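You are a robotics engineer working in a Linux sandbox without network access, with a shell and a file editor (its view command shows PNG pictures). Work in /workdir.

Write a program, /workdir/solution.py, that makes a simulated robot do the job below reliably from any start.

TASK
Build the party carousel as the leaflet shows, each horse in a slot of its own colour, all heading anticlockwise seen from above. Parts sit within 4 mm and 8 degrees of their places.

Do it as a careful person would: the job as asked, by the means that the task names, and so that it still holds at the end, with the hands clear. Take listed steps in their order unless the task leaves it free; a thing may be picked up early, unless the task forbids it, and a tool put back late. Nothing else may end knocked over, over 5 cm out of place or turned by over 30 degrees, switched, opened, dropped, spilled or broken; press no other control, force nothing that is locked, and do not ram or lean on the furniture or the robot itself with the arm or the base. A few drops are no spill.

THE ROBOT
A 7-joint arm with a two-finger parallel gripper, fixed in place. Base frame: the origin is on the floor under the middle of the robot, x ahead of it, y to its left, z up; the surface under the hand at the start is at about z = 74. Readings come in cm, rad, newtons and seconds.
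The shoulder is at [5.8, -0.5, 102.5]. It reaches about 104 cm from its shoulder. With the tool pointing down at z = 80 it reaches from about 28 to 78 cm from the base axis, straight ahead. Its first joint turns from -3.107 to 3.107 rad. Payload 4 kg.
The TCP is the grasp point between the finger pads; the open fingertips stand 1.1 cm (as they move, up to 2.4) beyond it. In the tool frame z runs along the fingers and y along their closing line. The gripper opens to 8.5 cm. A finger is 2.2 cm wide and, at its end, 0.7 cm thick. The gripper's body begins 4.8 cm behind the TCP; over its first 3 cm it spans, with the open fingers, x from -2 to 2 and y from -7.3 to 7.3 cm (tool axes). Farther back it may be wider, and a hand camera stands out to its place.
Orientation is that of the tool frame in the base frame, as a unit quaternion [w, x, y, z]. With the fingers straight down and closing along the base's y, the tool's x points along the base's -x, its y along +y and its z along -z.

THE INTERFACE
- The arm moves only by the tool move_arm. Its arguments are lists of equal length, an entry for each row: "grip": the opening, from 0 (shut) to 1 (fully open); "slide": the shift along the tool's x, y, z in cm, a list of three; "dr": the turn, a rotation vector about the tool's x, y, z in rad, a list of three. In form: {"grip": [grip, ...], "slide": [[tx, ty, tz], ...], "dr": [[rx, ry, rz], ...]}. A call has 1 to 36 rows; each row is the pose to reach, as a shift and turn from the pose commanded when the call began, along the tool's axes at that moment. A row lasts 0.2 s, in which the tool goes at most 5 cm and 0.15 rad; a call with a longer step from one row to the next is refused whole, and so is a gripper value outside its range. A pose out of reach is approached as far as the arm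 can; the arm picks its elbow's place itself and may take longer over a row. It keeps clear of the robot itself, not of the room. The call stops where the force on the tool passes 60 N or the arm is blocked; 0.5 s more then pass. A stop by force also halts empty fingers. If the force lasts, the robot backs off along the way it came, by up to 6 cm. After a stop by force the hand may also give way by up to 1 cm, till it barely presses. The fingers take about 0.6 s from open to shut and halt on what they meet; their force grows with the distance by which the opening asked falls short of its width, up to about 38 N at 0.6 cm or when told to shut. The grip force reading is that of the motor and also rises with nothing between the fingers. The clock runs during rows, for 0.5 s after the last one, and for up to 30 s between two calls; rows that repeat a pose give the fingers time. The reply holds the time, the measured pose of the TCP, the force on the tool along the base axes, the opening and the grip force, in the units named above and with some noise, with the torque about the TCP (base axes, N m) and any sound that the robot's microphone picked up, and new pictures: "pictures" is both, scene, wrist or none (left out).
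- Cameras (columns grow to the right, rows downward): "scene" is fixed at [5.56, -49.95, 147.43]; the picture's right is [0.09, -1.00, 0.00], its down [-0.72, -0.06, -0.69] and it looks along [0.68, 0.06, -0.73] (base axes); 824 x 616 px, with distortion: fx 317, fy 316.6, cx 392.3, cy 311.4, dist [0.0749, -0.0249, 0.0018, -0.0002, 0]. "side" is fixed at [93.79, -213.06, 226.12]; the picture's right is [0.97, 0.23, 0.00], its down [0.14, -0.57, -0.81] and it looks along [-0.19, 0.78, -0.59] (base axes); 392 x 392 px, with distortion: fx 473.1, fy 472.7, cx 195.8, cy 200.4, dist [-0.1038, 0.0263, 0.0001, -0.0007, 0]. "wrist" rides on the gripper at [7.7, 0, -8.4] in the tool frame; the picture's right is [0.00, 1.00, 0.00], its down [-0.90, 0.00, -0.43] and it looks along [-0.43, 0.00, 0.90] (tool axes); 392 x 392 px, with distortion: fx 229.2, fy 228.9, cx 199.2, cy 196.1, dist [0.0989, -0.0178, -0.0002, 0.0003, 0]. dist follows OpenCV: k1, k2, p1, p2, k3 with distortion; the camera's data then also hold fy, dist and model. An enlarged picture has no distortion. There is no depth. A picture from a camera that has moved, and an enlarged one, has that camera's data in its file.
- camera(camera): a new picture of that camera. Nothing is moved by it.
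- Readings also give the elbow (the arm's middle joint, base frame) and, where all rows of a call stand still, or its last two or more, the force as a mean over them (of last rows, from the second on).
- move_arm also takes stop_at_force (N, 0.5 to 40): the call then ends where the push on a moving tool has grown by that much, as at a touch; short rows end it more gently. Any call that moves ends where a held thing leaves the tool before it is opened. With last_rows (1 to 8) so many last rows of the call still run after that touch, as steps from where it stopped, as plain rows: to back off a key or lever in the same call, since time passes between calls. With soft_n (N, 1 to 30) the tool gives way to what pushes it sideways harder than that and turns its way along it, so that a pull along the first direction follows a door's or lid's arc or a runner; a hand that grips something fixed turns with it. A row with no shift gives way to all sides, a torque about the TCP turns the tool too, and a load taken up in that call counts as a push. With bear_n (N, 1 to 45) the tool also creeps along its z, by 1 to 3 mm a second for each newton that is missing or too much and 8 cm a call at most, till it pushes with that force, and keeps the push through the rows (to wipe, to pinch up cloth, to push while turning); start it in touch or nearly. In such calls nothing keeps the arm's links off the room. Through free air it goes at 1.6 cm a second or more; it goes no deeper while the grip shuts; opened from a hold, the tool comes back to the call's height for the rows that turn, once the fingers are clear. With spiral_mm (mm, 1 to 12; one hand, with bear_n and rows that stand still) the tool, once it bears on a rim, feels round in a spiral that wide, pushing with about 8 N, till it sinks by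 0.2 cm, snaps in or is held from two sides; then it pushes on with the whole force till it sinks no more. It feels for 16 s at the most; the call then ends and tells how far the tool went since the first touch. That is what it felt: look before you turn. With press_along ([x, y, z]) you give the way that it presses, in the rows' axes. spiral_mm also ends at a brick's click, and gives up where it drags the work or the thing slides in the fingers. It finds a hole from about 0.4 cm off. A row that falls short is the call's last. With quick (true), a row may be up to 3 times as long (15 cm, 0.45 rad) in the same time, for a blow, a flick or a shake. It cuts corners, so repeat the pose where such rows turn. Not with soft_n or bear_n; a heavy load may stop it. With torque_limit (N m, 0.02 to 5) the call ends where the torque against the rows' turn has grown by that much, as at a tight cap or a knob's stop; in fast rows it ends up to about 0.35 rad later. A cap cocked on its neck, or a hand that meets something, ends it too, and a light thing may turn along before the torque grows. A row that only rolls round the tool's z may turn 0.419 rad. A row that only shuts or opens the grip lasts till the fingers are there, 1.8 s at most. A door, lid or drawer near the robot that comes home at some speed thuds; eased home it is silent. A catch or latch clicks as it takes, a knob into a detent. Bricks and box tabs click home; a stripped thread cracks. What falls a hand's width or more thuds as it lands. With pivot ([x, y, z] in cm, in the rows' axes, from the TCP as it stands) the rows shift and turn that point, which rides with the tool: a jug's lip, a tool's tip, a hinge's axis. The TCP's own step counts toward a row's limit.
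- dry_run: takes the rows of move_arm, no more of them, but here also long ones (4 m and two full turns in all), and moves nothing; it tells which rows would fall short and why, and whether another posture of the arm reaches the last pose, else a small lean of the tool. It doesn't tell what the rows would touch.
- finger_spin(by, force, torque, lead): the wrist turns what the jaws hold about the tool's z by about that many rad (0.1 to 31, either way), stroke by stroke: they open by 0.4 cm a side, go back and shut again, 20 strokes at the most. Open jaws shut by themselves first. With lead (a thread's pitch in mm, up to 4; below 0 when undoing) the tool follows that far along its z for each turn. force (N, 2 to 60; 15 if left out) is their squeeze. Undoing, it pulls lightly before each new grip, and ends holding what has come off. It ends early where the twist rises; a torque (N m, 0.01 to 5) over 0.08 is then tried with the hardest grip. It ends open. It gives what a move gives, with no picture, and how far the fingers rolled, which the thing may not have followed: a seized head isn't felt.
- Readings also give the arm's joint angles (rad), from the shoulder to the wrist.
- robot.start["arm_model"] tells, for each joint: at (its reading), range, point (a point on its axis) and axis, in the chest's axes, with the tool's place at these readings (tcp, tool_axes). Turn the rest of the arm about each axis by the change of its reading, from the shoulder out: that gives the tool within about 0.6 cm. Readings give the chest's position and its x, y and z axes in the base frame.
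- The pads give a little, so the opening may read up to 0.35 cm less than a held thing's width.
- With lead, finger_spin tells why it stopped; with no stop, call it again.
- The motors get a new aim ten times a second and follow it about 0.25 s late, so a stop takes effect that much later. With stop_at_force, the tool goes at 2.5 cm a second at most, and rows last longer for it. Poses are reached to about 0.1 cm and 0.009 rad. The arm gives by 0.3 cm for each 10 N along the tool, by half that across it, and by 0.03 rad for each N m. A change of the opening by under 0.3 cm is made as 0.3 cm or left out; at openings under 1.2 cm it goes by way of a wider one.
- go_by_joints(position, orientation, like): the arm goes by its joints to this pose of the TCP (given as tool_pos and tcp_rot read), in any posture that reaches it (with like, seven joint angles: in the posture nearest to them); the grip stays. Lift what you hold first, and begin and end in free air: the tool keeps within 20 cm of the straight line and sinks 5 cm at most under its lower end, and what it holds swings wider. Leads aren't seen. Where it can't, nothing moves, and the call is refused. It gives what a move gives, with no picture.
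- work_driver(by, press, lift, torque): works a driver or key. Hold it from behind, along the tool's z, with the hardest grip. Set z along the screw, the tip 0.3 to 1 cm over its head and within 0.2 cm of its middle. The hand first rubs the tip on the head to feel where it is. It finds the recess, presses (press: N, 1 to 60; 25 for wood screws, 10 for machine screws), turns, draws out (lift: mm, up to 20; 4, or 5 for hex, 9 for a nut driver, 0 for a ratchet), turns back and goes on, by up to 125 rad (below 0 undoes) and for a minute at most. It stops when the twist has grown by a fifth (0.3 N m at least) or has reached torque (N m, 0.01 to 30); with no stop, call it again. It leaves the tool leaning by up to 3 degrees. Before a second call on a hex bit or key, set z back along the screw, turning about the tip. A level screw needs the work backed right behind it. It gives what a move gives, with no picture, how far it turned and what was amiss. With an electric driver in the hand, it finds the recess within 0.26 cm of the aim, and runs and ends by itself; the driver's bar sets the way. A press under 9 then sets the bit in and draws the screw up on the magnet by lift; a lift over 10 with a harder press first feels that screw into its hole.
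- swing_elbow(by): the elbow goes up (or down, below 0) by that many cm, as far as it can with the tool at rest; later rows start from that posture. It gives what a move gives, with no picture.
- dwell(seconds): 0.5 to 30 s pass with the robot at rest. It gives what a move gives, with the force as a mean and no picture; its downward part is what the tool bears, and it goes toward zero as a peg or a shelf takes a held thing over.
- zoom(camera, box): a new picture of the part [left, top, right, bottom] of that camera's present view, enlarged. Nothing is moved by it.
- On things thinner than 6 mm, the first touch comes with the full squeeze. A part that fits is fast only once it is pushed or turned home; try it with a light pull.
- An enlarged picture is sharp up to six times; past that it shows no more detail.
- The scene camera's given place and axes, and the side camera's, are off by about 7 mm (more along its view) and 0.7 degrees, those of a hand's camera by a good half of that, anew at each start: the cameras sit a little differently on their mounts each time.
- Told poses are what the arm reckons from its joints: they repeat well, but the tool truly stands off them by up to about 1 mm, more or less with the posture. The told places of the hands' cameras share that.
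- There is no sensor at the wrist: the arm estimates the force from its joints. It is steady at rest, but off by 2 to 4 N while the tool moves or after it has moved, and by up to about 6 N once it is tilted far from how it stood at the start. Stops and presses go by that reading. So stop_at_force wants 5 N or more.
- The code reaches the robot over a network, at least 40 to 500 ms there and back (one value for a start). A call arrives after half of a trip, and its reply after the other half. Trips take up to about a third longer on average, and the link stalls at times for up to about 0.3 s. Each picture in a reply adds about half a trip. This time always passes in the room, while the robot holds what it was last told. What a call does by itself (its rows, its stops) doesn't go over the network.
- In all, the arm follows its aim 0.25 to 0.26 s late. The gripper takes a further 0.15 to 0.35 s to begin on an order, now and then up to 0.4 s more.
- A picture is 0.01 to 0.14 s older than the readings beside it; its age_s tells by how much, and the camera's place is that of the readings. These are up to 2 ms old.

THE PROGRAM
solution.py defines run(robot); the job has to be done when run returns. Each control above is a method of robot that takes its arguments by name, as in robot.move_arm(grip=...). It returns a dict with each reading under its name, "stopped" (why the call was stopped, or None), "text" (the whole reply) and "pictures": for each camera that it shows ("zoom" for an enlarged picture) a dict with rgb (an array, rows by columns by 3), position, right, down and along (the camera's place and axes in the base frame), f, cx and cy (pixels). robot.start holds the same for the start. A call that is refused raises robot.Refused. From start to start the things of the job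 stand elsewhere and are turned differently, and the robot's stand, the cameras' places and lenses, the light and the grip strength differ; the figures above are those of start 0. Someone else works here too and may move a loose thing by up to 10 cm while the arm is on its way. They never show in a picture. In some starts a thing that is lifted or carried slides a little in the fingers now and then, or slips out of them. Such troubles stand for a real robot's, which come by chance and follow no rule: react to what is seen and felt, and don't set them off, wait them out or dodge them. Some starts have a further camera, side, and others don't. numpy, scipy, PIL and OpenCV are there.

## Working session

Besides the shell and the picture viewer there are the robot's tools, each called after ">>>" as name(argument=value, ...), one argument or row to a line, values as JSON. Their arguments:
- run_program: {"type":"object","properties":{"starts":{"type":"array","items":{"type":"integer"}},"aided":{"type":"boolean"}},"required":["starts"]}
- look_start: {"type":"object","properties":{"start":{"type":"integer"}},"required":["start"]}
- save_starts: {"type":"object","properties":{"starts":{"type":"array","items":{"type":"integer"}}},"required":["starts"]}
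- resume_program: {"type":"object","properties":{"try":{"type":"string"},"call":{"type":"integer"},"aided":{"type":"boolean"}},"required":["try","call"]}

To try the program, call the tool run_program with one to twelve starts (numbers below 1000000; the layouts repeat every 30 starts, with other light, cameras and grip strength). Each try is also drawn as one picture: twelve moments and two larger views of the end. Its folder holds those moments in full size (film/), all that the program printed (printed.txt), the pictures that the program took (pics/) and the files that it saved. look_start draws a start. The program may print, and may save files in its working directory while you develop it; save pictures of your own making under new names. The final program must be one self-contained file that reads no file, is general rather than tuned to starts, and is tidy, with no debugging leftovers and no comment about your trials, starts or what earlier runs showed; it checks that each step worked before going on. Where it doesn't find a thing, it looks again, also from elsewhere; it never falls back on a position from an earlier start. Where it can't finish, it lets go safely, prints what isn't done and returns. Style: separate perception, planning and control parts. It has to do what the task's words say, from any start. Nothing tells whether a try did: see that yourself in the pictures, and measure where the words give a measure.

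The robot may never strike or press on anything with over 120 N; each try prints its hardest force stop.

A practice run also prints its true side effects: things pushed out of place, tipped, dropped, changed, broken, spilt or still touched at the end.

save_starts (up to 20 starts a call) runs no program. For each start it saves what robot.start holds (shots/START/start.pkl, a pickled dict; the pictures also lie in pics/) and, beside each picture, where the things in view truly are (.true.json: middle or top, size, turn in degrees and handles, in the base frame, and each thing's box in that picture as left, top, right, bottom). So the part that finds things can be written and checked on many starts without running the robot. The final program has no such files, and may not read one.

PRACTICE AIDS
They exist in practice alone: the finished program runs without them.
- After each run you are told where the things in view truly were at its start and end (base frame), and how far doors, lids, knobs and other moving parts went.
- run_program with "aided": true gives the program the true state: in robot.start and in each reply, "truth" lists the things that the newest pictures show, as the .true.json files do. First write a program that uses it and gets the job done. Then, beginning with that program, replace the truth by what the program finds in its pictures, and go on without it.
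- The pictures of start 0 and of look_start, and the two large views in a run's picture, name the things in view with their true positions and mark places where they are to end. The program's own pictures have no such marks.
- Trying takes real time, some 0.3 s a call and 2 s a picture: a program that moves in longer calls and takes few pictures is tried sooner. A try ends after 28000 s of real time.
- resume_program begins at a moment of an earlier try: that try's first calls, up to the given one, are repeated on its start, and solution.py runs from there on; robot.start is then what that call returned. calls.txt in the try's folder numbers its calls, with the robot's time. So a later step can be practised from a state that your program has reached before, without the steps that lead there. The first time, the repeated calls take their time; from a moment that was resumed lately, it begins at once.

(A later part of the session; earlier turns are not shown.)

```bash
cd /workdir; cat dev/p4_finding.py
```

```text
# =============================================================================
# Perception: finding things and keeping track of them
# =============================================================================

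class Thing:
    """Something on the table. One that sits in a seat has a support and moves along with it.

    clarity and extent: how well, and with how many edge points, it has shown in the scene camera
    where it stands now. shunned: the tool poses at which it could not be taken there.
    """

    def __init__(self, kind, pose, support=None):
        self.kind, self.pose, self.support = kind, pose, support
        self.clarity, self.extent, self.shunned = 0.0, 0, []

    @property
    def root(self):
        return self.support.root if self.support else self

    @property
    def body(self):
        return self.kind.mesh, self.pose

    @property
    def middle(self):
        return apply(self.pose, self.kind.mesh.centre)

    @property
    def skin(self):
        return apply(self.pose, self.kind.skin)


def best_views(views, point, count):
    """The views that show a point, the finest first."""
    showing = [view for view in views if view.shows(view.project(point), 8) and not view.blocked(point[None])[0]]
    return sorted(showing, key=lambda view: view.pixel_size(point))[:count]


def unexplained(view, things):
    """Which pixels show neither a known thing nor the dark of the robot."""
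    mask = (view.colours[..., DARK] < 0.5).astype(np.uint8)
    for thing in things:
        pixels = view.project(apply(thing.pose, thing.kind.skin[::3]))
        pixels = pixels[view.shows(pixels, -60)]
        if len(pixels):
            cv2.fillConvexPoly(mask, cv2.convexHull(np.rint(pixels).astype(np.int32)), 0)
    return mask


def colour_share(views, masks, spots, offsets, colours):
    """For each spot: how much the points at these offsets from it have one of the colours, within the masks."""
    total, count = np.zeros(len(spots)), np.zeros(len(spots))
    for view, mask in zip(views, masks):
        pixels = view.project(spots[:, None] + offsets)
        seen = view.shows(pixels) * mask[view.index(pixels)]
        total = total + (view.colours[view.index(pixels)][..., colours].max(-1) * seen).sum(1)
        count = count + seen.sum(1)
    return total / np.maximum(count + 0.1 * len(offsets), len(offsets))


def outline_score(views, kind, pose, shifts, others):
    """For each shift of a pose: how well the colours beside its edges suit the pictures."""
    total, count = np.zeros(len(shifts)), 0
    for view in views:
        line = outline(view, kind.mesh, pose, others, 110, kind.grain)
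        points, across, left, right = (values[line.left != line.right] for values in line)
        suits = 1
        for side, own, opposite in ((-1, left, right), (1, right, left)):
            index = view.index(view.project(apply(pose, points + side * across) + shifts[:, None]))
            suits = suits * np.where(own == ANY, 1 - view.colours[(*index, opposite)], view.colours[(*index, own)])
        total, count = total + suits.sum(1), count + len(points)
    return total / max(count, 25)


def grid(low, high, step):
    """Spots on the table's level, in rows and columns."""
    x, y = np.meshgrid(np.arange(low[0], high[0], step), np.arange(low[1], high[1], step))
    return np.stack([x, y, np.full_like(x, TABLE_TOP)], -1)


def beyond(hull, points):
    """How far points lie outside a convex outline on the table; below zero inside."""
    return (points[:, :2] @ hull.equations[:, :2].T + hull.equations[:, 2]).max(1)


def likely_poses(views, kind, rest, spots, things, most):
    """Poses at some of the spots at which a thing of this kind may rest, each with its score."""
    upright = lean_of(rest) < 0.1
    core = apply(rest, UP * kind.core[0])
    colours = np.unique(kind.mesh.colours)
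    masks = [unexplained(view, things) for view in views]
    spots = spots[colour_share(views, masks, spots, core[None], colours) > 0.4]
    probes = np.r_[core + circle(kind.core[1], 0, 8) * (1 if upright else 0.5), [0.5 * core, core]]
    spots = spots[colour_share(views, masks, spots, probes, colours) > 0.55]
    sweep = np.linalg.norm(apply(rest, kind.skin)[:, :2], axis=1).max()
    promise = (sum(np.sqrt(colour_share(views, masks, spots, probes, [colour])) for colour in colours)
               + colour_share(views, masks, spots, circle(sweep + 1.5, 0, 12), [TABLE]))
    turns = kind.turns if upright else 1
    yaws = np.arange(0, 2 * np.pi / turns, 1.5 * kind.grain / sweep) if turns else [0.0]
    others, found = [thing.body for thing in things], []
    while len(spots) and len(found) < most:
        spot = spots[promise.argmax()]
        near = np.linalg.norm(spots - spot, axis=1) < 5 * kind.grain + 2
        chosen = best_views(views, spot + core, 3)
        scores = np.array([outline_score(chosen, kind, frame(spot, yaw=yaw) @ rest, spots[near] - spot, others)
                           for yaw in yaws])
        yaw, shift = np.unravel_index(scores.argmax(), scores.shape)
        found.append((scores.max(), frame(spots[near][shift], yaw=yaws[yaw]) @ rest))
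        spots, promise = spots[~near], promise[~near]
    return found


def refined(views, kind, pose, others, shift, spin, mounts=()):
    """Fits a thing that rests at about this pose, give or take the shift and the spin."""
    lying = lean_of(pose) > 0.5
    tilt = 0.15 if lying else 0.02 if kind in HORSES.values() else 0.0
    freedoms = spreads((shift, shift, 0.15 if lying else 0.01), tilt, spin if kind.turns or lying else 0.0)
    guess = Guess(kind.mesh, pose, freedoms, None if lying else pose[:3, 3])
    fit(views, [guess], others, np.geomspace(1.5 * shift, 0.05, 3 + int(shift > 0.3) + int(shift > 0.9)), mounts)
    return guess


def seated_guess(thing, slack=1.0):
    """A guess for a thing that stands level but may have been nudged."""
    spin = 0.03 * slack if thing.kind.turns else 0.0
    return Guess(thing.kind.mesh, thing.pose, spreads((0.2 * slack, 0.2 * slack, 0.03), 0.0, spin), thing.pose[:3, 3])


def held_guess(kind, pose, tool, rolls):
    """A guess for a part between the pads. rolls: whether they hold it by a round stretch."""
    x, y, z = tool[:3, :3].T
    swings = [0.025 * y, 0.01 * np.cross(y, pose[:3, 2])]
    if kind.turns:
        swings.append((0.08 if rolls else 0.01) * pose[:3, 2])
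    freedoms = [[*shift, 0, 0, 0] for shift in (0.1 * x, 0.04 * y, 0.1 * z)] + [[0, 0, 0, *swing] for swing in swings]
    return Guess(kind.mesh, pose, freedoms, tool[:3, 3] + z)


def slipped_pose(view, kind, pose, tool, most, swings, others):
    """Where a held part is, given that it may have slid down between the pads by up to `most`, or swung there."""
    closing, leads = tool[:3, 1], []
    down = unit(closing * closing[2] - UP)
    for swing, slide in itertools.product(swings, np.arange(-0.25, max(most, 0.1), 0.25)):
        start = nudged(pose, np.r_[down * slide, closing * swing], apply(tool, UP))
        guess = Guess(kind.mesh, start, [[*down * 0.1, 0, 0, 0], [*closing * 0.03, 0, 0, 0]])
        fit([view], [guess], others, (0.12, 0.08), count=200)
        leads.append((guess.agreement - 0.03 * abs(slide) - 0.04 * (slide != 0), guess.pose))
    return max(leads, key=lambda lead: lead[0])[1]


def hole_turn(view, pose):
    """By how much the square hole under the post is turned from the pose, and how plainly it shows."""
    def brightness(radii):
        points = apply(pose, np.stack([circle(radius, 0, 72) for radius in radii]))
        pixels = view.project(points).astype(np.float32)
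        return cv2.remap(view.rgb.sum(2), pixels, None, cv2.INTER_LINEAR).mean(0)

    corners, face = brightness(np.linspace(1.12, 1.38, 6)), brightness(np.linspace(1.53, 1.67, 3))
    difference = np.abs(corners / max(np.median(face), 1) - 1)
    wave = (difference * np.exp(4j * np.arange(72) * np.pi / 36)).mean()
    return np.angle(-wave) / 4, abs(wave) / max(difference.std(), 1e-6)


FIXTURES = {DECK: 1, RACK: 1, CANOPY: 1, HOLDER: 1, LEAFLET: 1}
SMALL_PARTS = {COLUMN: 1, POST: 1, JAR: 4, FLAG: 1}
STOCK = {BASE: 1, **FIXTURES, **SMALL_PARTS, **{horse: 2 for horse in HORSES.values()}}


class Tabletop:
    """All that is known to stand on the table."""

    def __init__(self):
        self.things, self.lost = [], []
        self.edge = None

    def trace_edge(self, views):
        """Widens the table's known outline by the largest stretch of its colour in the views."""
        spots = grid((-40, -125), (130, 125), 1.0)
        masks = [unexplained(view, []) for view in views]
        share = colour_share(views, masks, spots.reshape(-1, 3), np.zeros((1, 3)), [TABLE]).reshape(spots.shape[:2])
        bare = cv2.morphologyEx((share > 0.55).astype(np.uint8), cv2.MORPH_OPEN, np.ones((3, 3), np.uint8))
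        count, labels = cv2.connectedComponents(cv2.dilate(bare, np.ones((9, 9), np.uint8)))
        points = [thing.skin[::20, :2] for thing in self.things]
        if count > 1:
            points.append(spots[(labels == np.bincount(labels[bare > 0]).argmax()) & (bare > 0)][:, :2])
        if self.edge is not None:
            points.append(self.edge.points[self.edge.vertices])
        self.edge = ConvexHull(np.concatenate(points))

    def spots(self, step, margin):
        """Spots all over the table; while its outline is unknown, all over the arm's easy reach."""
        if self.edge is None:
            spots = grid((-10, -80), (80, 80), step).reshape(-1, 3)
            return spots[np.abs(np.linalg.norm(spots[:, :2], axis=1) - 52) < 28]
        spots = grid(self.edge.min_bound, self.edge.max_bound, step).reshape(-1, 3)
        return spots[beyond(self.edge, spots) < -margin]

    def of_kind(self, kind):
        return [thing for thing in self.things if thing.kind is kind]

    def lacking(self, kinds=STOCK):
        return [kind for kind in kinds if len(self.of_kind(kind)) < STOCK[kind]]

    def borne_by(self, support):
        """A thing and all that rests on it."""
        return [support] + [above for thing in self.things if thing.support is support
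                            for above in self.borne_by(thing)]

    def bodies(self, without=()):
        return [thing.body for thing in self.things if thing not in without]

    def whole(self, root):
        """A thing together with all that rests on it, as one thing."""
        members = self.borne_by(root)
        if len(members) == 1:
            return root
        solids = [placed((member.kind.mesh.triangles, member.kind.mesh.colours), inverse(root.pose) @ member.pose)
                  for member in members]
        return Thing(Kind(root.kind.name, solids, 1, root.kind.core, root.kind.grain), root.pose)

    def relocate(self, thing, pose):
        change = pose @ inverse(thing.pose)
        for member in self.borne_by(thing):
            member.pose = change @ member.pose

    def forget(self, thing):
        gone = self.borne_by(thing)
        self.things = [other for other in self.things if other not in gone]
        self.lost += gone[::-1]

    def possible(self, kind, pose):
        """Whether a thing could stand there: in room of its own and, if it is the leaflet, facing the work."""
        if not self.things:
            return True
        if kind is LEAFLET and pose[:3, 0] @ (pose[:3, 3] - self.things[0].middle) < 0:
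            return False
        skin = cKDTree(np.concatenate([thing.skin for thing in self.things]))
        return (skin.query(apply(pose, kind.skin[::7]), distance_upper_bound=1)[0] < 0.3).mean() < 0.25

    def sightings(self, views, kind, rests, count):
        """Fitted guesses at where some things of a kind may be."""
        spots = self.spots(max(kind.grain, 0.45), 1.5)
        leads = [lead for rest in rests for lead in likely_poses(views, kind, rest, spots, self.things, count + 8)]
        leads = [pose for score, pose in sorted(leads, key=lambda lead: -lead[0]) if score > 0.22]
        return [refined(best_views(views, apply(pose, kind.mesh.centre), 5), kind, pose, self.bodies(), kind.grain, 0.2)
                for pose in leads[:count + 2]]

    def seek(self, views, kinds, sure, lying=False):
        """Adds the lacking things of these kinds that the views show, the plainest first."""
        found = [(guess, kind) for kind in self.lacking(kinds)
                 for guess in self.sightings(views, kind, kind.rests if lying else kind.rests[:1],
                                             STOCK[kind] - len(self.of_kind(kind)))]
        for guess, kind in sorted(found, key=lambda pair: -pair[0].agreement):
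            if guess.agreement > sure and self.lacking([kind]) and self.possible(kind, guess.pose):
                self.things.append(Thing(kind, guess.pose))

    def begin_with_base(self, views):
        """Starts afresh with the base, whatever the colour cast of the view that shows it. Gives the base, or None."""
        self.things, self.lost = [], []
        for white, view in itertools.product(CASTS, views):
            view.mount.white = white
            self.seek([view], [BASE], 0.3)
            if self.things:
                return self.things[0]
        return None

    def seek_in_stalls(self, views, rack):
        """Adds the lacking horses that stand in the rack."""
        found = []
        for stall in STALLS:
            place = rack.pose @ stall.pose
            options = [(kind, place @ frame(yaw=yaw)) for kind in self.lacking(HORSES.values()) for yaw in (0, np.pi)]
            if options and all(gap(thing.pose, place)[0] > 1 for thing in self.things):
                chosen = best_views(views, place[:3, 3] + UP * 3, 5)
                kind, pose = max(options, key=lambda one: outline_score(chosen, *one, np.zeros((1, 3)), self.bodies()))
                found.append((refined(chosen, kind, pose, self.bodies(), 0.15, 0.05).agreement, kind, pose))
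        for agreement, kind, pose in sorted(found, key=lambda one: -one[0]):
            if agreement > 0.17 and self.lacking([kind]):
                self.things.append(Thing(kind, pose, rack))

    def take_stock(self, views):
        """Adds whatever is lacking and shows in the views."""
        self.seek(views, FIXTURES, 0.45)
        for rack in self.of_kind(RACK):
            self.seek_in_stalls(views, rack)
        self.seek(views, SMALL_PARTS, 0.65)
        self.seek(views, [*SMALL_PARTS, *HORSES.values()], 0.5, lying=True)
```

```bash
cd /workdir; cat dev/p5_arm.py dev/p6_planner.py
```

```text
# =============================================================================
# Planning: what the arm reaches and the ways it takes
# =============================================================================

UPPER_ARM, FOREARM, WRIST_TO_TCP = 42.1, 31.4, 30.95
JOINT_BOUNDS = np.array([[-2.9, 2.9], [-2.0, 2.0], [-1, 1], [0.3, 2.42], [-2.7, 2.7], [0.2, 1.95], [-2.85, 2.85]])


def upright_tool(heading):
    """The tool pointing down, its camera looking toward the heading."""
    return turn(UP * heading) @ np.diag([-1.0, 1.0, -1.0])


class Kinematics:
    """The arm with its elbow straight above the line from shoulder to wrist."""

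    def __init__(self, start):
        chest = frame(start["chest position"], np.transpose(start["chest axes"]))
        first, second = apply(chest, start["arm_model"]["point"][:2])
        self.shoulder = np.array([first[0], first[1], second[2]])

    def bearing(self, point):
        return np.arctan2(point[1] - self.shoulder[1], point[0] - self.shoulder[0])

    def posture(self, pose):
        """The joint angles for a tool pose; a wrist out of reach gives a straight elbow."""
        wrist = pose[:3, 3] - WRIST_TO_TCP * pose[:3, 2]
        span = np.linalg.norm(wrist - self.shoulder)
        elbow = np.arccos(np.clip((span ** 2 - UPPER_ARM ** 2 - FOREARM ** 2) / (2 * UPPER_ARM * FOREARM), -1, 1))
        lean = (np.arccos((wrist - self.shoulder)[2] / span)
                - np.arctan2(FOREARM * np.sin(elbow), UPPER_ARM + FOREARM * np.cos(elbow)))
        bearing = self.bearing(wrist)
        hand = (turn(UP * bearing) @ turn([0, lean + elbow, 0])).T @ pose[:3, :3]
        return np.array([bearing, lean, 0, elbow, -np.arctan2(hand[1, 2], hand[0, 2]),
                         np.arccos(np.clip(hand[2, 2], -1, 1)), np.arctan2(hand[2, 1], hand[2, 0])])

    def slack(self, pose):
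        """How far the joints stay from their bounds at a pose; below zero it is out of reach."""
        angles = self.posture(pose)
        return min((angles - JOINT_BOUNDS[:, 0]).min(), (JOINT_BOUNDS[:, 1] - angles).min())

    def elbow(self, pose):
        bearing, lean = self.posture(pose)[:2]
        return self.shoulder + turn(UP * bearing) @ turn([0, lean, 0]) @ UP * UPPER_ARM

    def stance(self, pose):
        """A tool pose as bearing, distance, height, roll and the three terms of its tilt."""
        point = pose[:3, 3]
        bearing, heading = self.bearing(point), np.arctan2(-pose[0, 1], pose[1, 1])
        return np.array([bearing, np.hypot(*(point - self.shoulder)[:2]), point[2], (heading - bearing) % (2 * np.pi),
                         *turn_vector(upright_tool(heading).T @ pose[:3, :3])])

    def pose_at(self, stance):
        bearing, distance, height, roll = stance[:4]
        x, y = self.shoulder[:2] + distance * np.array([np.cos(bearing), np.sin(bearing)])
        return frame((x, y, height), upright_tool(bearing + roll) @ turn(stance[4:]))

    def within_reach(self, pose, leaning=0.0):
        """The pose, drawn toward the middle of the arm's range as far as need be.

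        One that lies too far out is first leant outward, by up to that angle.
        """
        outward = turn(UP * self.bearing(pose[:3, 3]))[:, 0]
        for _ in range(100):
            elbow = self.posture(pose)[3]
            if JOINT_BOUNDS[3, 0] + 0.1 < elbow < JOINT_BOUNDS[3, 1] - 0.02:
                break
            if elbow < 1.5 and leaning > 0:
                pose, leaning = frame(pose[:3, 3], turn(np.cross(outward, UP) * 0.04) @ pose[:3, :3]), leaning - 0.04
            else:
                pose = shifted(pose, outward * (0.5 if elbow > 1.5 else -0.5))
        return pose

    def sweep(self, start, end):
        """Poses from start to end, round the shoulder and never through the last joint's stop."""
        first, last = self.stance(start), self.stance(end)
        change = np.abs(last - first)
        count = int(max(gap(start, end)[0] / 3, change[[0, *range(3, 7)]].max() / 0.15)) + 2
        return [self.pose_at(stance) for stance in np.linspace(first, last, count)]

    def pose_of(self, angles):
        bearing, lean, _, elbow, twist, bend, roll = angles
        upper, fore = (turn(UP * bearing) @ turn([0, angle, 0]) for angle in (lean, lean + elbow))
        hand = fore @ turn(-UP * twist) @ turn([0, bend, 0]) @ turn(UP * (np.pi - roll))
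        return frame(self.shoulder + (UPPER_ARM * upper + FOREARM * fore + WRIST_TO_TCP * hand) @ UP, hand)

    def swing(self, start, end):
        """Poses from start to end with all joints turning evenly."""
        first, last = self.posture(start), self.posture(end)
        count = int(np.abs(last - first).max() / 0.08) + 2
        return [self.pose_of(angles) for angles in np.linspace(first, last, count)]

    def links(self, pose, opening, elbow=None):
        """The hand and the arm as balls."""
        elbow = self.elbow(pose) if elbow is None else elbow
        wrist = pose[:3, 3] - WRIST_TO_TCP * pose[:3, 2]
        return np.concatenate([moved_beads(pose, hand_beads(round(opening, 1))), beads(wrist, elbow, 5.0),
                               beads(elbow, self.shoulder, 5.5)])


def blend(start, end, share):
    rotation = start[:3, :3] @ turn(share * turn_vector(start[:3, :3].T @ end[:3, :3]))
    return frame(start[:3, 3] + share * (end[:3, 3] - start[:3, 3]), rotation)


def paced(poses, step, swing=0.125):
    """One pose for each row of a move along the poses, gathering and losing speed gently."""
    lengths = [max(distance / step, angle / swing, 1e-6) for distance, angle in map(gap, poses, poses[1:])]
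    marks = np.cumsum([0, *lengths])
    for count in itertools.count(1):
        speeds = np.minimum(np.minimum(np.arange(1, count + 1), np.arange(count, 0, -1)) / 2.5, 1)
        if speeds.sum() >= marks[-1]:
            break
    places = np.interp(np.cumsum(speeds) / speeds.sum() * marks[-1], marks, np.arange(len(poses)))
    legs = np.minimum(places.astype(int), len(poses) - 2)
    return [blend(poses[leg], poses[leg + 1], place - leg) for leg, place in zip(legs, places)]


# =============================================================================
# Planning: grasps, places and routes clear of all that is known
# =============================================================================

BACK_OFF = 7.0    # how far behind a grasp, along the fingers, the hand stops to look
HOVER = 2.5       # how far above the mouth of its seat a part stops to be looked at
ROOMY = 2.5       # a clearance that needs no improving
SPREADS = {1.8: 0.0, 1.1: 0.6, 0.6: 1.5}    # by how much the fingers open beyond a part, and the cost of it
NO_LOAD = np.zeros((0, 4))

# tool: the tool's pose in the part's frame. opening: that of the fingers as they come and go.
Grasp = namedtuple("Grasp", "tool hold opening cost")


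class Goal:
    """Where a part is to go: onto a support and that deep into it, or else onto the table.

    options: its possible poses in the support's frame, each with how much less it is liked.
    """

    def __init__(self, options, support=None, depth=0.0):
        self.options, self.support, self.depth = options, support, depth

    def place(self, option):
        return option if self.support is None else self.support.pose @ option


def backed_off(pose, distance=BACK_OFF):
    return pose @ frame((0, 0, -distance))


def tilt_of(tool):
    return np.pi - lean_of(tool)


@functools.cache
def pad_settings(hold, lowest, tilt):
    """Tool poses at a tilt with the pads on a hold and their lowest corner at a height, the firmest first."""
    rotation = upright_tool(0) @ turn([0, tilt, 0])
    face = np.array([(x, 0, z) for x in np.linspace(-0.5, 0.5, 5) * hold.breadth
                     for z in np.linspace(hold.low, hold.high, 25)])
    settings = []
    for side in np.linspace(-2.4, 2.4, 49):
        tip = np.array([side, 0, lowest + 1.1 * abs(np.sin(tilt))])
        x, _, z = ((face - tip) @ rotation).T
        inside = np.clip(np.minimum(1.1 - np.abs(x), np.minimum(-z, 3.6 + z)), 0, 0.8)
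        firmness = np.sqrt(inside / 0.8).mean() * (hold.high - hold.low) * (1 - 0.01 * abs(side))
        if firmness > (0.15 if hold.breadth else 0.3):
            settings.append((firmness, backed_off(frame(tip, rotation), fingertip(hold.width))))
    return sorted(settings, key=lambda setting: -setting[0])


def grasps(kind, pose, upright_after):
    """The ways to take a part as it rests, the best first."""
    lying = lean_of(pose) > 0.5
    options = []
    for hold in kind.holds:
        closings, heights, tilts = hold.closings, [hold.low], np.arange(-8, 9) * np.pi / 24
        if lying:
            level = np.arctan2(pose[2, 1], pose[2, 0]) + QUARTER
            closings = closings or [level + half + lean for half in (0, np.pi) for lean in (0, -0.2, 0.2, -0.4, 0.4)]
            heights = np.arange(hold.low - (0 if upright_after else 1.0), hold.high - 0.7, 0.5)
            tilts = np.arange(-13, 14) * np.pi / (24 if upright_after else 18)
        for closing, tilt in itertools.product(closings or np.arange(24) * np.pi / 12, tilts):
            about = frame(yaw=closing - QUARTER)
            attitude = pose @ about @ frame(rotation=upright_tool(0) @ turn([0, tilt, 0]))
            if abs(attitude[2, 1]) > 0.72 or tilt_of(attitude) > 1.1:
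                continue
            cost = (hold.cost + tilt_of(attitude) + (abs(tilt) if upright_after else tilt_of(attitude))
                    + 2 * abs(attitude[2, 1]))
            tips = oblong(1.1, hold.width / 2 + 1, fingertip(hold.width))
            for lowest in heights:
                for firmness, tool in pad_settings(hold, lowest, tilt):
                    if apply(pose @ about @ tool, tips)[:, 2].min() > TABLE_TOP + 0.12:
                        options += [Grasp(about @ tool, hold, hold.width + spread, cost + extra + 0.5 / firmness)
                                    for spread, extra in SPREADS.items()]
                        break
    return sorted(options, key=lambda grasp: grasp.cost)


def own_cost(kind, grasp):
    """What speaks against a grasp because the hand comes near the rest of the part."""
    skin = apply(inverse(grasp.tool), kind.skin)
    jutting = skin[(np.abs(skin[:, 1]) > grasp.hold.width / 2 + 0.06) | (skin[:, 2] < -2.5)]
    balls = np.concatenate([moved_beads(frame((0, 0, -back)), hand_beads(grasp.opening)) for back in (0, 1.5, 3)]
                           + [hand_beads(grasp.hold.width)])
    clearance = Obstacles([jutting]).clearance(balls)
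    return np.inf if clearance < 0.1 else 0.1 / (clearance + 0.2) * (kind is FLAG)


def seat_goal(kind, support, *seats):
    """The goal of a part in any of some seats. Canopy and flag are best turned as the leaflet draws them."""
    options = []
    for seat in seats:
        turns, dislike = seat.turns or 24, 0.0
        if kind.turns and not seat.turns:
            drawn, dislike = max(kind.turns, 2), 3.0
            offset = yaw_of(support.root.pose) - yaw_of(support.pose)
            options += [(seat.pose @ frame(yaw=offset + k * 2 * np.pi / drawn), 0.0) for k in range(drawn)]
        options += [(seat.pose @ frame(yaw=k * 2 * np.pi / turns), dislike) for k in range(turns)]
    return Goal(options, support, seats[0].depth)


class Obstacles:
    """The surfaces of some things, for asking how far balls stay from them."""

    def __init__(self, points):
        self.tree = cKDTree(np.concatenate([*points, [[0, 0, -1e3]]]), balanced_tree=False, compact_nodes=False)

    def clearance(self, balls):
        least = ROOMY
        for group, bound in ((balls[balls[:, 3] <= 1], 1), (balls[balls[:, 3] > 1], 5.5)):
            distances = self.tree.query(group[:, :3], distance_upper_bound=bound + ROOMY)[0]
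            least = (distances - group[:, 3]).min(initial=least)
        return least


class Planner:
    """Chooses grasps and routes among the things that are known, leaving out the one being handled."""

    def __init__(self, kinematics, tabletop, handled=None):
        self.kinematics, self.tabletop = kinematics, tabletop
        self.things = [thing for thing in tabletop.things if thing is not handled]
        self.obstacles = Obstacles([thing.skin for thing in self.things])
        self.neighbours = functools.cache(
            lambda support: Obstacles([thing.skin for thing in self.things if thing is not support]))
        corners = tabletop.edge.points[tabletop.edge.vertices]
        self.fence = ConvexHull(np.concatenate([corners, (circle(25, 0, 8) + kinematics.shoulder)[:, :2]]))

    def headroom(self, balls):
        """How far balls stay above the table, and off the walls that may stand round it."""
        return (np.minimum(balls[:, 2] - TABLE_TOP, 6 - beyond(self.fence, balls)) - balls[:, 3]).min()

    def room(self, poses, opening, load=NO_LOAD):
        """The least clearance of the robot and its load at some tool poses."""
        balls = np.concatenate([part for pose in poses
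                                for part in (self.kinematics.links(pose, opening), moved_beads(pose, load))])
        return min(self.obstacles.clearance(balls), self.headroom(balls))

    def hand_cost(self, tool, grasp, support, lift, allowance, leeway=0.0):
        """What speaks against having the hand here, coming and going both along its fingers and upward.

        With leeway, the hand may stop that much short, and the joints may go a little past their bounds.
        """
        tool = shifted(tool, UP * leeway)
        poses = [tool, backed_off(tool, 3), backed_off(tool), *[shifted(tool, UP * lift * k / 3) for k in (1, 2, 3)]]
        slack = min(self.kinematics.slack(pose) for pose in (poses[0], poses[2], poses[5])) + leeway / 4
        cost = 3 * max(0.3 - slack, 0)
        if slack < 0 or cost >= allowance or self.obstacles.clearance(moved_beads(tool, hand_beads(grasp.opening))) < 0.12:
            return np.inf
        balls = np.concatenate([self.kinematics.links(pose, grasp.opening) for pose in poses]
                               + [moved_beads(tool, hand_beads(grasp.hold.width))])
        if self.headroom(balls) < 0.08 or self.obstacles.clearance(balls) < 0.12:
            return np.inf
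        return cost + 0.3 / (self.neighbours(support).clearance(balls) + 0.1) - 0.3 / (ROOMY + 0.1)

    def roll_cost(self, start, end):
        return 0.04 * abs(self.kinematics.stance(start)[3] - self.kinematics.stance(end)[3])

    def choose_place(self, grasp, start, goal, allowance=np.inf, leeway=0.0):
        """The best of a goal's options for a held part, with its cost; or None."""
        best, tools = None, [goal.place(option) @ grasp.tool for option, _ in goal.options]
        costs = [dislike + self.roll_cost(start, tool) for tool, (_, dislike) in zip(tools, goal.options)]
        for k in np.argsort(costs):
            if costs[k] >= allowance:
                break
            cost = costs[k] + self.hand_cost(tools[k], grasp, goal.support, goal.depth + HOVER,
                                             allowance - costs[k], leeway)
            if cost < allowance:
                best, allowance = (goal.options[k][0], cost), cost - 0.05
        return best

    def choose_grasp(self, thing, start, goal):
        """The best grasp that serves to take a thing and to bring it to its goal, or None."""
        best, allowance = None, 9.0
        for grasp in grasps(thing.kind, thing.pose, lean_of(goal.options[0][0]) < 0.5):
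            if grasp.cost >= allowance:
                break
            tool = thing.pose @ grasp.tool
            cost = grasp.cost + self.roll_cost(start, tool) + sum(gap(tool, other)[1] < 0.6 for other in thing.shunned)
            cost += self.hand_cost(tool, grasp, thing.support, 4, allowance - cost)
            cost += own_cost(thing.kind, grasp) if cost < allowance else 0
            place = self.choose_place(grasp, tool, goal, allowance - cost) if cost < allowance else None
            if place:
                best, allowance = grasp, cost + place[1] - 0.03
        return best

    def parking(self, thing, pose):
        """Poses on free stretches of the table, in easy reach, in which a thing rests as it does in a pose."""
        spots = self.tabletop.spots(3, 9)
        distances = np.linalg.norm((spots - self.kinematics.shoulder)[:, :2], axis=1)
        room = cKDTree(np.concatenate([other.skin[:, :2] for other in self.things])).query(spots[:, :2])[0]
        costs = (0.2 * np.abs(distances - 50) - np.minimum(room, thing.kind.mesh.radius + 12)
                 + 0.05 * np.linalg.norm(spots - thing.middle, axis=1))
        rest = max(thing.kind.rests, key=lambda rest: rest[2, :3] @ pose[2, :3])
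        places = []
        for _ in range(2):
            best = costs.argmin()
            if room[best] > thing.kind.mesh.radius + 1.5:
                places += [frame(spots[best], yaw=k * np.pi / 4) @ rest for k in range(8)]
            costs[np.linalg.norm(spots - spots[best], axis=1) < 12] = np.inf
        return places

    def stabling(self, thing):
        """A list with the goal of a horse in the rack, if there is a stall for it."""
        for rack in self.tabletop.of_kind(RACK) if thing.kind in HORSES.values() else ():
            free = [stall for stall in STALLS
                    if all(gap(other.pose, rack.pose @ stall.pose)[0] > 1 for other in self.things)]
            if free:
                return [seat_goal(thing.kind, rack, *free)]
        return []

    def detours(self, thing, start, goal):
        """Goals from which a part that can't go straight to its own could be taken there."""
        if thing.support is None:
            yield from self.stabling(thing)
        places = self.parking(thing, thing.pose)
        handy = [place for place in places[:8] if self.choose_grasp(Thing(thing.kind, place), start, goal)]
        for chosen in filter(None, (handy, places)):
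            yield Goal([(place, 0.0) for place in chosen])

    def refuges(self, thing, pose):
        """Goals at which a held part, taken from a pose, can be got rid of."""
        places = self.parking(thing, pose)
        return self.stabling(thing) + [Goal([(place, 0.0) for place in places])] * bool(places)

    def showings(self, grasp, start, view):
        """Tool poses over the table that turn a held part's underside to a fixed camera, the best first."""
        eye, options = view.pose[:3, 3], []
        for bearing, distance, height in itertools.product(np.arange(-1.2, 1.3, 0.3), (36, 46, 56, 66), (18, 26, 34)):
            foot = self.kinematics.shoulder * [1, 1, 0] + turn(UP * bearing) @ [distance, 0, TABLE_TOP + height]
            if beyond(self.fence, foot[None])[0] > -6 or not view.shows(view.project(foot), 40):
                continue
            sight = unit(eye - foot)
            for slant, side in itertools.product((0.5, 0.8), (-0.6, 0, 0.6)):
                down = turn(UP * side) @ turn(unit(np.cross(UP, sight)) * slant) @ sight
                across = unit(np.cross(UP, down))
                for roll in np.arange(12) * np.pi / 6:
                    tool = frame(foot, np.c_[across, np.cross(across, down), -down] @ turn(UP * roll)) @ grasp.tool
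                    slack = self.kinematics.slack(tool)
                    if slack > 0.06:
                        options.append((tilt_of(tool) + 1.5 * np.arccos(down @ sight) + 0.01 * gap(start, tool)[0]
                                        + 0.02 * np.linalg.norm(eye - foot) + 0.2 / slack, tool))
        chosen = []
        for _, tool in sorted(options, key=lambda option: option[0]):
            if all(gap(tool, other)[0] > 7 for other in chosen) and self.room([tool], grasp.opening) >= ROOMY:
                chosen.append(tool)
                yield tool

    def route(self, start, end, opening, load=NO_LOAD, floor=TABLE_TOP):
        """Legs from one tool pose to another: up, across and down, as low as is safe. None if there is no way."""
        kinematics = self.kinematics

        def room(poses):
            return self.room(poses, opening, load)

        def passable(poses):
            angles = np.array([kinematics.posture(pose) for pose in poses])
            return (min(map(kinematics.slack, poses[1:])) > min(kinematics.slack(start), 0) - 0.1
                    and np.abs(np.diff(angles[:, [4, 6]], axis=0)).max() < 0.9)

        rising, sinking = room([start]), room([end])
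        direct = kinematics.sweep(start, end)
        if len(direct) < 4 and room(direct) > min(rising, sinking) - 0.2 and passable(direct):
            return [direct]
        heights = np.arange(max(start[2, 3], end[2, 3], floor), TABLE_TOP + 55, 3)
        for leaning, height in itertools.product((0.0, 0.5), heights):
            first, last = (kinematics.within_reach(shifted(pose, UP * (height - pose[2, 3])), leaning)
                           for pose in (start, end))
            up, across, down = (kinematics.sweep(*ends) for ends in ((start, first), (first, last), (last, end)))
            if not passable(across):
                across = kinematics.swing(first, last)
            if (all(map(passable, (up, across, down))) and room(across) > ROOMY - 0.1
                    and room(up) > min(rising, 0.5 * rising, 1) - 0.1
                    and room(down) > min(sinking, 0.5 * sinking, 1) - 0.1):
                return [leg for leg in (up, across, down) if max(gap(leg[0], leg[-1])) > 0.005] or [direct]
        return None
```

```bash
cd /workdir; cat dev/p7_control.py dev/p8_scout.py
```

```text
# =============================================================================
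# Control
# =============================================================================

class Setback(Exception):
    """A step went wrong in a way that another attempt may put right."""


class Arm:
    """Moves the tool and the fingers, and keeps the latest readings."""

    def __init__(self, robot):
        self.robot = robot
        self.reading = robot.start
        self.kinematics = Kinematics(robot.start)
        self.aim = self.pose
        self.grip = WIDEST

    @property
    def pose(self):
        return frame(self.reading["tool_pos"], Rotation.from_quat(np.roll(self.reading["tcp_rot"], -1)).as_matrix())

    @property
    def opening(self):
        return float(np.clip(self.reading["opening"], 0, WIDEST))

    @property
    def force(self):
        return np.array(self.reading.get("mean force", self.reading["force"]))

    def links(self):
        return self.kinematics.links(self.pose, self.opening, np.array(self.reading["elbow"]))

    def run_rows(self, poses, **options):
        """Goes through one pose a row. Tells whether it got to the end."""
        for first in range(0, len(poses), 36):
            batch = poses[first:first + 36]
            steps = [inverse(self.aim) @ pose for pose in batch]
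            self.reading = self.robot.move_arm(grip=[self.grip / WIDEST] * len(steps),
                                               slide=[step[:3, 3].tolist() for step in steps],
                                               dr=[turn_vector(step[:3, :3]).tolist() for step in steps], **options)
            distance, angle = gap(self.pose, batch[-1])
            if self.reading["stopped"] or distance > 0.9 or angle > 0.06:
                self.aim = self.pose
                return False
            self.aim = batch[-1]
        return True

    def travel(self, legs, step=4.0):
        """Follows the legs of a route, each a list of poses, and comes to rest."""
        rows = [row for leg in legs for row in paced(leg, step)]
        if not self.run_rows(rows + rows[-1:]):
            raise Setback("the arm did not get where it was sent")

    def move(self, pose, step=2.5):
        self.travel([[self.aim, pose]], step)

    def biased(self, pose):
        """What to aim at for a pose nearby, given how far the tool stands off its present aim."""
        return shifted(pose, self.aim[:3, 3] - self.pose[:3, 3])

    def steer(self, pose, tolerance, point=(0, 0, 0)):
        """Moves to a pose nearby and takes out, bit by bit, what error is left at a point of the tool frame."""
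        aim = self.biased(pose)
        for _ in range(5):
            error = apply(pose, point) - apply(self.pose, point)
            if np.linalg.norm(error * [1, 1, 0.5]) < tolerance and gap(self.pose, pose)[1] < 0.015:
                break
            self.move(aim, 1.5)
            aim = shifted(self.aim, 0.6 * np.clip(apply(pose, point) - apply(self.pose, point), -0.5, 0.5))

    def lift_elbow(self):
        if self.reading["elbow"][2] < self.kinematics.elbow(self.pose)[2] - 1.5:
            self.reading = self.robot.swing_elbow(by=30)

    def feel(self, pose, step, force):
        """Moves straight to a pose unless it meets a push. Tells whether it got there."""
        return self.run_rows(paced([self.aim, pose], step) + [pose] * 2, stop_at_force=force)

        self.grip = float(np.clip(opening, 0, WIDEST))
        self.run_rows([self.aim] * 3)

    def settle_posture(self, pose):
        """Goes to a pose by the joints, with the elbow up."""
        quaternion = np.roll(Rotation.from_matrix(pose[:3, :3]).as_quat(), 1)
        self.reading = self.robot.go_by_joints(position=pose[:3, 3].tolist(), orientation=quaternion.tolist(),
                                               like=self.kinematics.posture(pose).tolist())
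        self.aim = self.pose


class Cameras:
    """Takes pictures and turns them into views."""

    def __init__(self, robot, arm):
        self.robot, self.arm = robot, arm
        self.mounts = {"scene": Mount([0.7, 0.7, 1.1, 0.013, 0.013, 0.013]),
                       "wrist": Mount([0.4, 0.4, 0.6, 0.008, 0.008, 0.008])}
        self.first = {name: self.view(name, robot.start["pictures"][name]) for name in self.mounts}
        self.first_tool = arm.pose

    def view(self, name, picture):
        return View(picture, self.mounts[name], self.arm.links())

    def shoot(self, name):
        return self.view(name, self.robot.camera(camera=name)["pictures"][name])

    def close_up(self, name, point, radius):
        """A list with the enlarged view of a ball; empty where the camera doesn't face it."""
        lens = self.first[name]
        if name == "wrist":
            point = apply(self.first_tool @ inverse(self.arm.pose), point)
        pixel = lens.project(point)
        if not lens.shows(pixel, 0):
            return []
        half = np.clip(radius / lens.pixel_size(point) * lens.size / lens.size.min(), lens.size / 14, lens.size / 2 - 1)
        middle = np.clip(pixel, half, lens.size - half)
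        box = [int(edge) for edge in (*(middle - half), *(middle + half))]
        return [self.view(name, self.robot.zoom(camera=name, box=box)["pictures"]["zoom"])]


# =============================================================================
# The job: looking round
# =============================================================================

LOOKOUT_HEIGHT = TABLE_TOP + 36


class Scout:
    """Carries the hand's camera about, finds the things and keeps their poses up to date."""

    def __init__(self, arm, cameras, tabletop):
        self.arm, self.cameras, self.tabletop = arm, cameras, tabletop
        self.kinematics = arm.kinematics

    def lookout(self, point, roll, height=LOOKOUT_HEIGHT):
        tool = upright_tool(self.kinematics.bearing(point) + roll)
        return self.kinematics.within_reach(frame((point[0], point[1], height), tool))

    def go(self, pose):
        """Takes the empty hand to a pose, over the top of any part that may have been moved into its way."""
        legs = Planner(self.kinematics, self.tabletop).route(self.arm.aim, pose, self.arm.grip, floor=TABLE_TOP + 19)
        if legs is None:
            raise Setback("no clear way for the hand")
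        self.arm.travel(legs)

    def find_base(self):
        """Finds the base, if need be from several places, and brings the hand above it."""
        self.arm.move(shifted(self.arm.aim, UP * max(LOOKOUT_HEIGHT - self.arm.aim[2, 3], 0.5)))
        base = self.tabletop.begin_with_base(list(self.cameras.first.values()))
        for bearing in (0, -0.6, 0.6):
            if base is None:
                self.arm.settle_posture(self.lookout(turn(UP * bearing) @ [42, 0, 0], 0.6))
                base = self.tabletop.begin_with_base([self.cameras.shoot("wrist"), self.cameras.shoot("scene")])
        if base is None:
            raise Setback("the base is nowhere to be seen")
        self.arm.settle_posture(self.lookout(base.middle, 0.6))
        return base

    def survey(self):
        """Finds all things, and works out from them how the cameras truly sit."""
        tabletop, wrist, scene = self.tabletop, self.cameras.mounts["wrist"], self.cameras.mounts["scene"]
        centre = self.find_base().middle
        above = []
        for roll in (0.6, 2.2, 3.8, 5.4):
            self.arm.travel([self.kinematics.sweep(self.arm.aim, self.lookout(centre, roll))])
            above.append(self.cameras.shoot("wrist"))
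        aside = [self.cameras.shoot("scene")]
        base = tabletop.begin_with_base(above[::-1])
        if base is None:
            raise Setback("the base is not where it seemed to be")
        wrist.balance(above, base.pose)
        scene.balance(aside, base.pose)
        base.pose = refined(above, BASE, base.pose, [], 1.0, 0.05, [wrist]).pose
        tabletop.trace_edge(above + aside)
        tabletop.seek(above, [DECK, RACK, CANOPY, HOLDER], 0.45)
        self.align_wrist(above, tabletop.things)
        self.align_scene(aside, (3, 2, 1, 0.5, 0.3))
        tabletop.take_stock(above + aside)
        self.search(STOCK, lookouts=4)
        close = []
        for roll, tilt in ((4.7, 0.35), (3.1, 0), (1.2, -0.35)):
            tool = upright_tool(self.kinematics.bearing(base.middle) + roll) @ turn([0, tilt, 0])
            pose = backed_off(frame(base.middle, tool), 12)
            if Planner(self.kinematics, tabletop).room([pose], WIDEST) < 2 or self.kinematics.slack(pose) < 0:
                pose = self.lookout(base.middle, roll, TABLE_TOP + 21)
            self.go(pose)
            close.append(self.cameras.shoot("wrist"))
        if not self.follow(base, close[-1:]):
            self.align_wrist(above + close, [base])
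        self.review(aside[0])

    def align_wrist(self, views, things):
        guesses = [seated_guess(thing, 2) for thing in things]
        fit(views, guesses, self.tabletop.bodies(things), mounts=[self.cameras.mounts["wrist"]])
        for thing, guess in zip(things, guesses):
            self.tabletop.relocate(thing, guess.pose)

    def align_scene(self, views, reaches):
        guesses = [Guess(*thing.body, []) for thing in self.tabletop.things]
        fit(views, guesses, [], reaches, [self.cameras.mounts["scene"]])

    def search(self, kinds, near=None, lookouts=10):
        """Looks from one place after another till nothing of these kinds is lacking."""
        if near is None:
            spots = self.tabletop.spots(22, 4)
            middle = self.tabletop.things[0].middle
            places = [(spot, roll) for spot, roll in zip(spots, itertools.cycle((0.6, 5.6)))]
            places.sort(key=lambda place: abs(np.linalg.norm(place[0] - middle) - 30))
        else:
            places = [(near, roll, TABLE_TOP + 27) for roll in (0.6, 2.2, 3.8, 5.4)]
        views = []
        for place in places[:lookouts]:
            if not self.tabletop.lacking(kinds):
                return
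            pose = self.lookout(*place)
            if Planner(self.kinematics, self.tabletop).room([pose], WIDEST) < ROOMY:
                pose = self.lookout(*place[:2])
            self.arm.grip = WIDEST
            try:
                self.go(pose)
            except Setback:
                continue
            views = views[-3:] + [self.cameras.shoot("wrist")]
            self.tabletop.trace_edge(views[-1:])
            self.tabletop.take_stock(views + [self.cameras.shoot("scene")])

    def find_lost(self):
        """Looks for what is no longer where it was: first near there, then all over the table."""
        while self.tabletop.lost:
            thing = self.tabletop.lost.pop()
            self.search([thing.kind], thing.middle)
            self.search([thing.kind])
            NOTE("found", thing, *[other.pose for other in self.tabletop.of_kind(thing.kind)])

    def follow(self, root, views):
        """Refits a thing that bears others, wherever nearby it now stands. Tells whether it had been moved."""
        whole, others = self.tabletop.whole(root), self.tabletop.bodies(self.tabletop.borne_by(root))
        guess = refined(views, whole.kind, root.pose, others, 0.3, 0.04)
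        if guess.agreement < 0.35 and guess.count > 60:
            spots = grid(root.pose[:2, 3] - 13, root.pose[:2, 3] + 13, 0.6).reshape(-1, 3)
            for _, pose in likely_poses(views, whole.kind, np.eye(4), spots, [], 4):
                rival = refined(views, whole.kind, pose, others, 0.8, 0.2)
                guess = rival if rival.agreement > max(guess.agreement + 0.1, 0.3) else guess
        moved = gap(guess.pose, root.pose)[0] > 0.4
        NOTE("follow", root, guess, root.pose, guess.pose)
        if guess.agreement > 0.25:
            self.tabletop.relocate(root, guess.pose)
        return moved

    def review(self, scene, views=()):
        """Checks in a scene view that all still stands where it stood. Tells whether anything had moved."""
        tabletop, moved = self.tabletop, False
        for thing in [thing for thing in tabletop.things if thing.support is None]:
            guess = refined([scene], thing.kind, thing.pose, tabletop.bodies([thing]), 0.4, 0.05)
            if guess.count < max(25, 0.6 * thing.extent):
                continue
            if guess.agreement > 0.4 * thing.clarity and gap(guess.pose, thing.pose)[0] < 1.5:
                thing.clarity, thing.extent = max(thing.clarity, guess.agreement), max(thing.extent, guess.count)
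            elif thing.kind in (BASE, LEAFLET):
                moved |= self.follow(thing, [scene, *views])
            elif thing.clarity > 0.4:
                NOTE("gone", thing, guess, thing.clarity)
                tabletop.forget(thing)
                moved = True
        if moved:
            tabletop.take_stock([scene, *views])
        return moved

    def inspect(self, thing, views):
        """Refits a part that the hand is about to take. Tells whether it is there."""
        others = [other for other in self.tabletop.things if other is not thing]
        bodies = [other.body for other in others]
        poses = [thing.pose]
        if thing.kind.turns == 1 and lean_of(thing.pose) < 0.3:
            turns = 2 if thing.support else 12
            poses = [thing.pose @ frame(yaw=k * 2 * np.pi / turns) for k in range(turns)]
        guess = max((refined(views, thing.kind, pose, bodies, 0.5, 0.15) for pose in poses),
                    key=lambda guess: guess.agreement)
        NOTE("inspect", thing, guess)
        if guess.agreement < 0.35:
            return False
        thing.pose = guess.pose
        return True

    def still_there(self, part):
        """Has a last look at a part just before the fingers go round it."""
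        guess = refined([self.cameras.shoot("wrist")], part.kind, part.pose, self.tabletop.bodies([part]), 0.2, 0.05)
        NOTE("last", part, guess)
        if guess.agreement < 0.3 or gap(guess.pose, part.pose)[0] > 0.5:
            return False
        part.pose = guess.pose
        return True

    def confirm(self, part):
        """Has a close look at a part before the hand, and at the whole table."""
        views = [self.cameras.shoot("wrist")]
        if not self.inspect(part, views):
            self.tabletop.forget(part.support if part.support and part.support.kind is RACK else part)
        scene = self.cameras.shoot("scene")
        self.review(scene, views)
        if part not in self.tabletop.things:
            self.tabletop.take_stock(views + [scene])
            raise Setback(f"the {part.kind.name} was not where it had been")

    def fit_placed(self, part, support):
        """Fits a part that was let go, and what bears it. Gives the part's guess and where it ought to be."""
        tabletop, root = self.tabletop, support.root
        _, *aside = views = [self.cameras.shoot("wrist"), *self.cameras.close_up("scene", part.middle, 11)]
        freedoms = spreads((0.2, 0.2, 0.15), 0.03, 0.06 if part.kind.turns else 0)
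        guess, under = Guess(*part.body, freedoms, part.pose[:3, 3]), seated_guess(tabletop.whole(root))
        fit(views, [guess, under], tabletop.bodies([part, *tabletop.borne_by(root)]),
            mounts=[view.loosen(0.3) for view in aside], count=400)
        NOTE("seated", part, guess, under, (inverse(under.pose @ inverse(root.pose) @ part.pose) @ guess.pose))
        return guess, under.pose

    def check_placed(self, part, support):
        """Looks whether a part that was let go sits where it was put, if need be from several sides."""
        for roll in (None, 0.8, 3.1, 5.4):
            if roll is not None:
                self.go(self.lookout(part.middle, roll, part.middle[2] + 14))
            if support is None:
                if self.inspect(part, [self.cameras.shoot("wrist")]):
                    return True
                break
            guess, root_pose = self.fit_placed(part, support)
            place = root_pose @ inverse(support.root.pose) @ part.pose
            distance, angle = gap(guess.pose, place)
            if guess.agreement > 0.25 and guess.count > 40 and distance < 0.35 and angle < 0.12:
                self.tabletop.relocate(support.root, root_pose)
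                upright = place @ frame(yaw=yaw_of(inverse(place) @ guess.pose))
                part.pose, part.support = guess.pose if part.kind in HORSES.values() else upright, support
                return True
        self.tabletop.forget(part)
        return False
```

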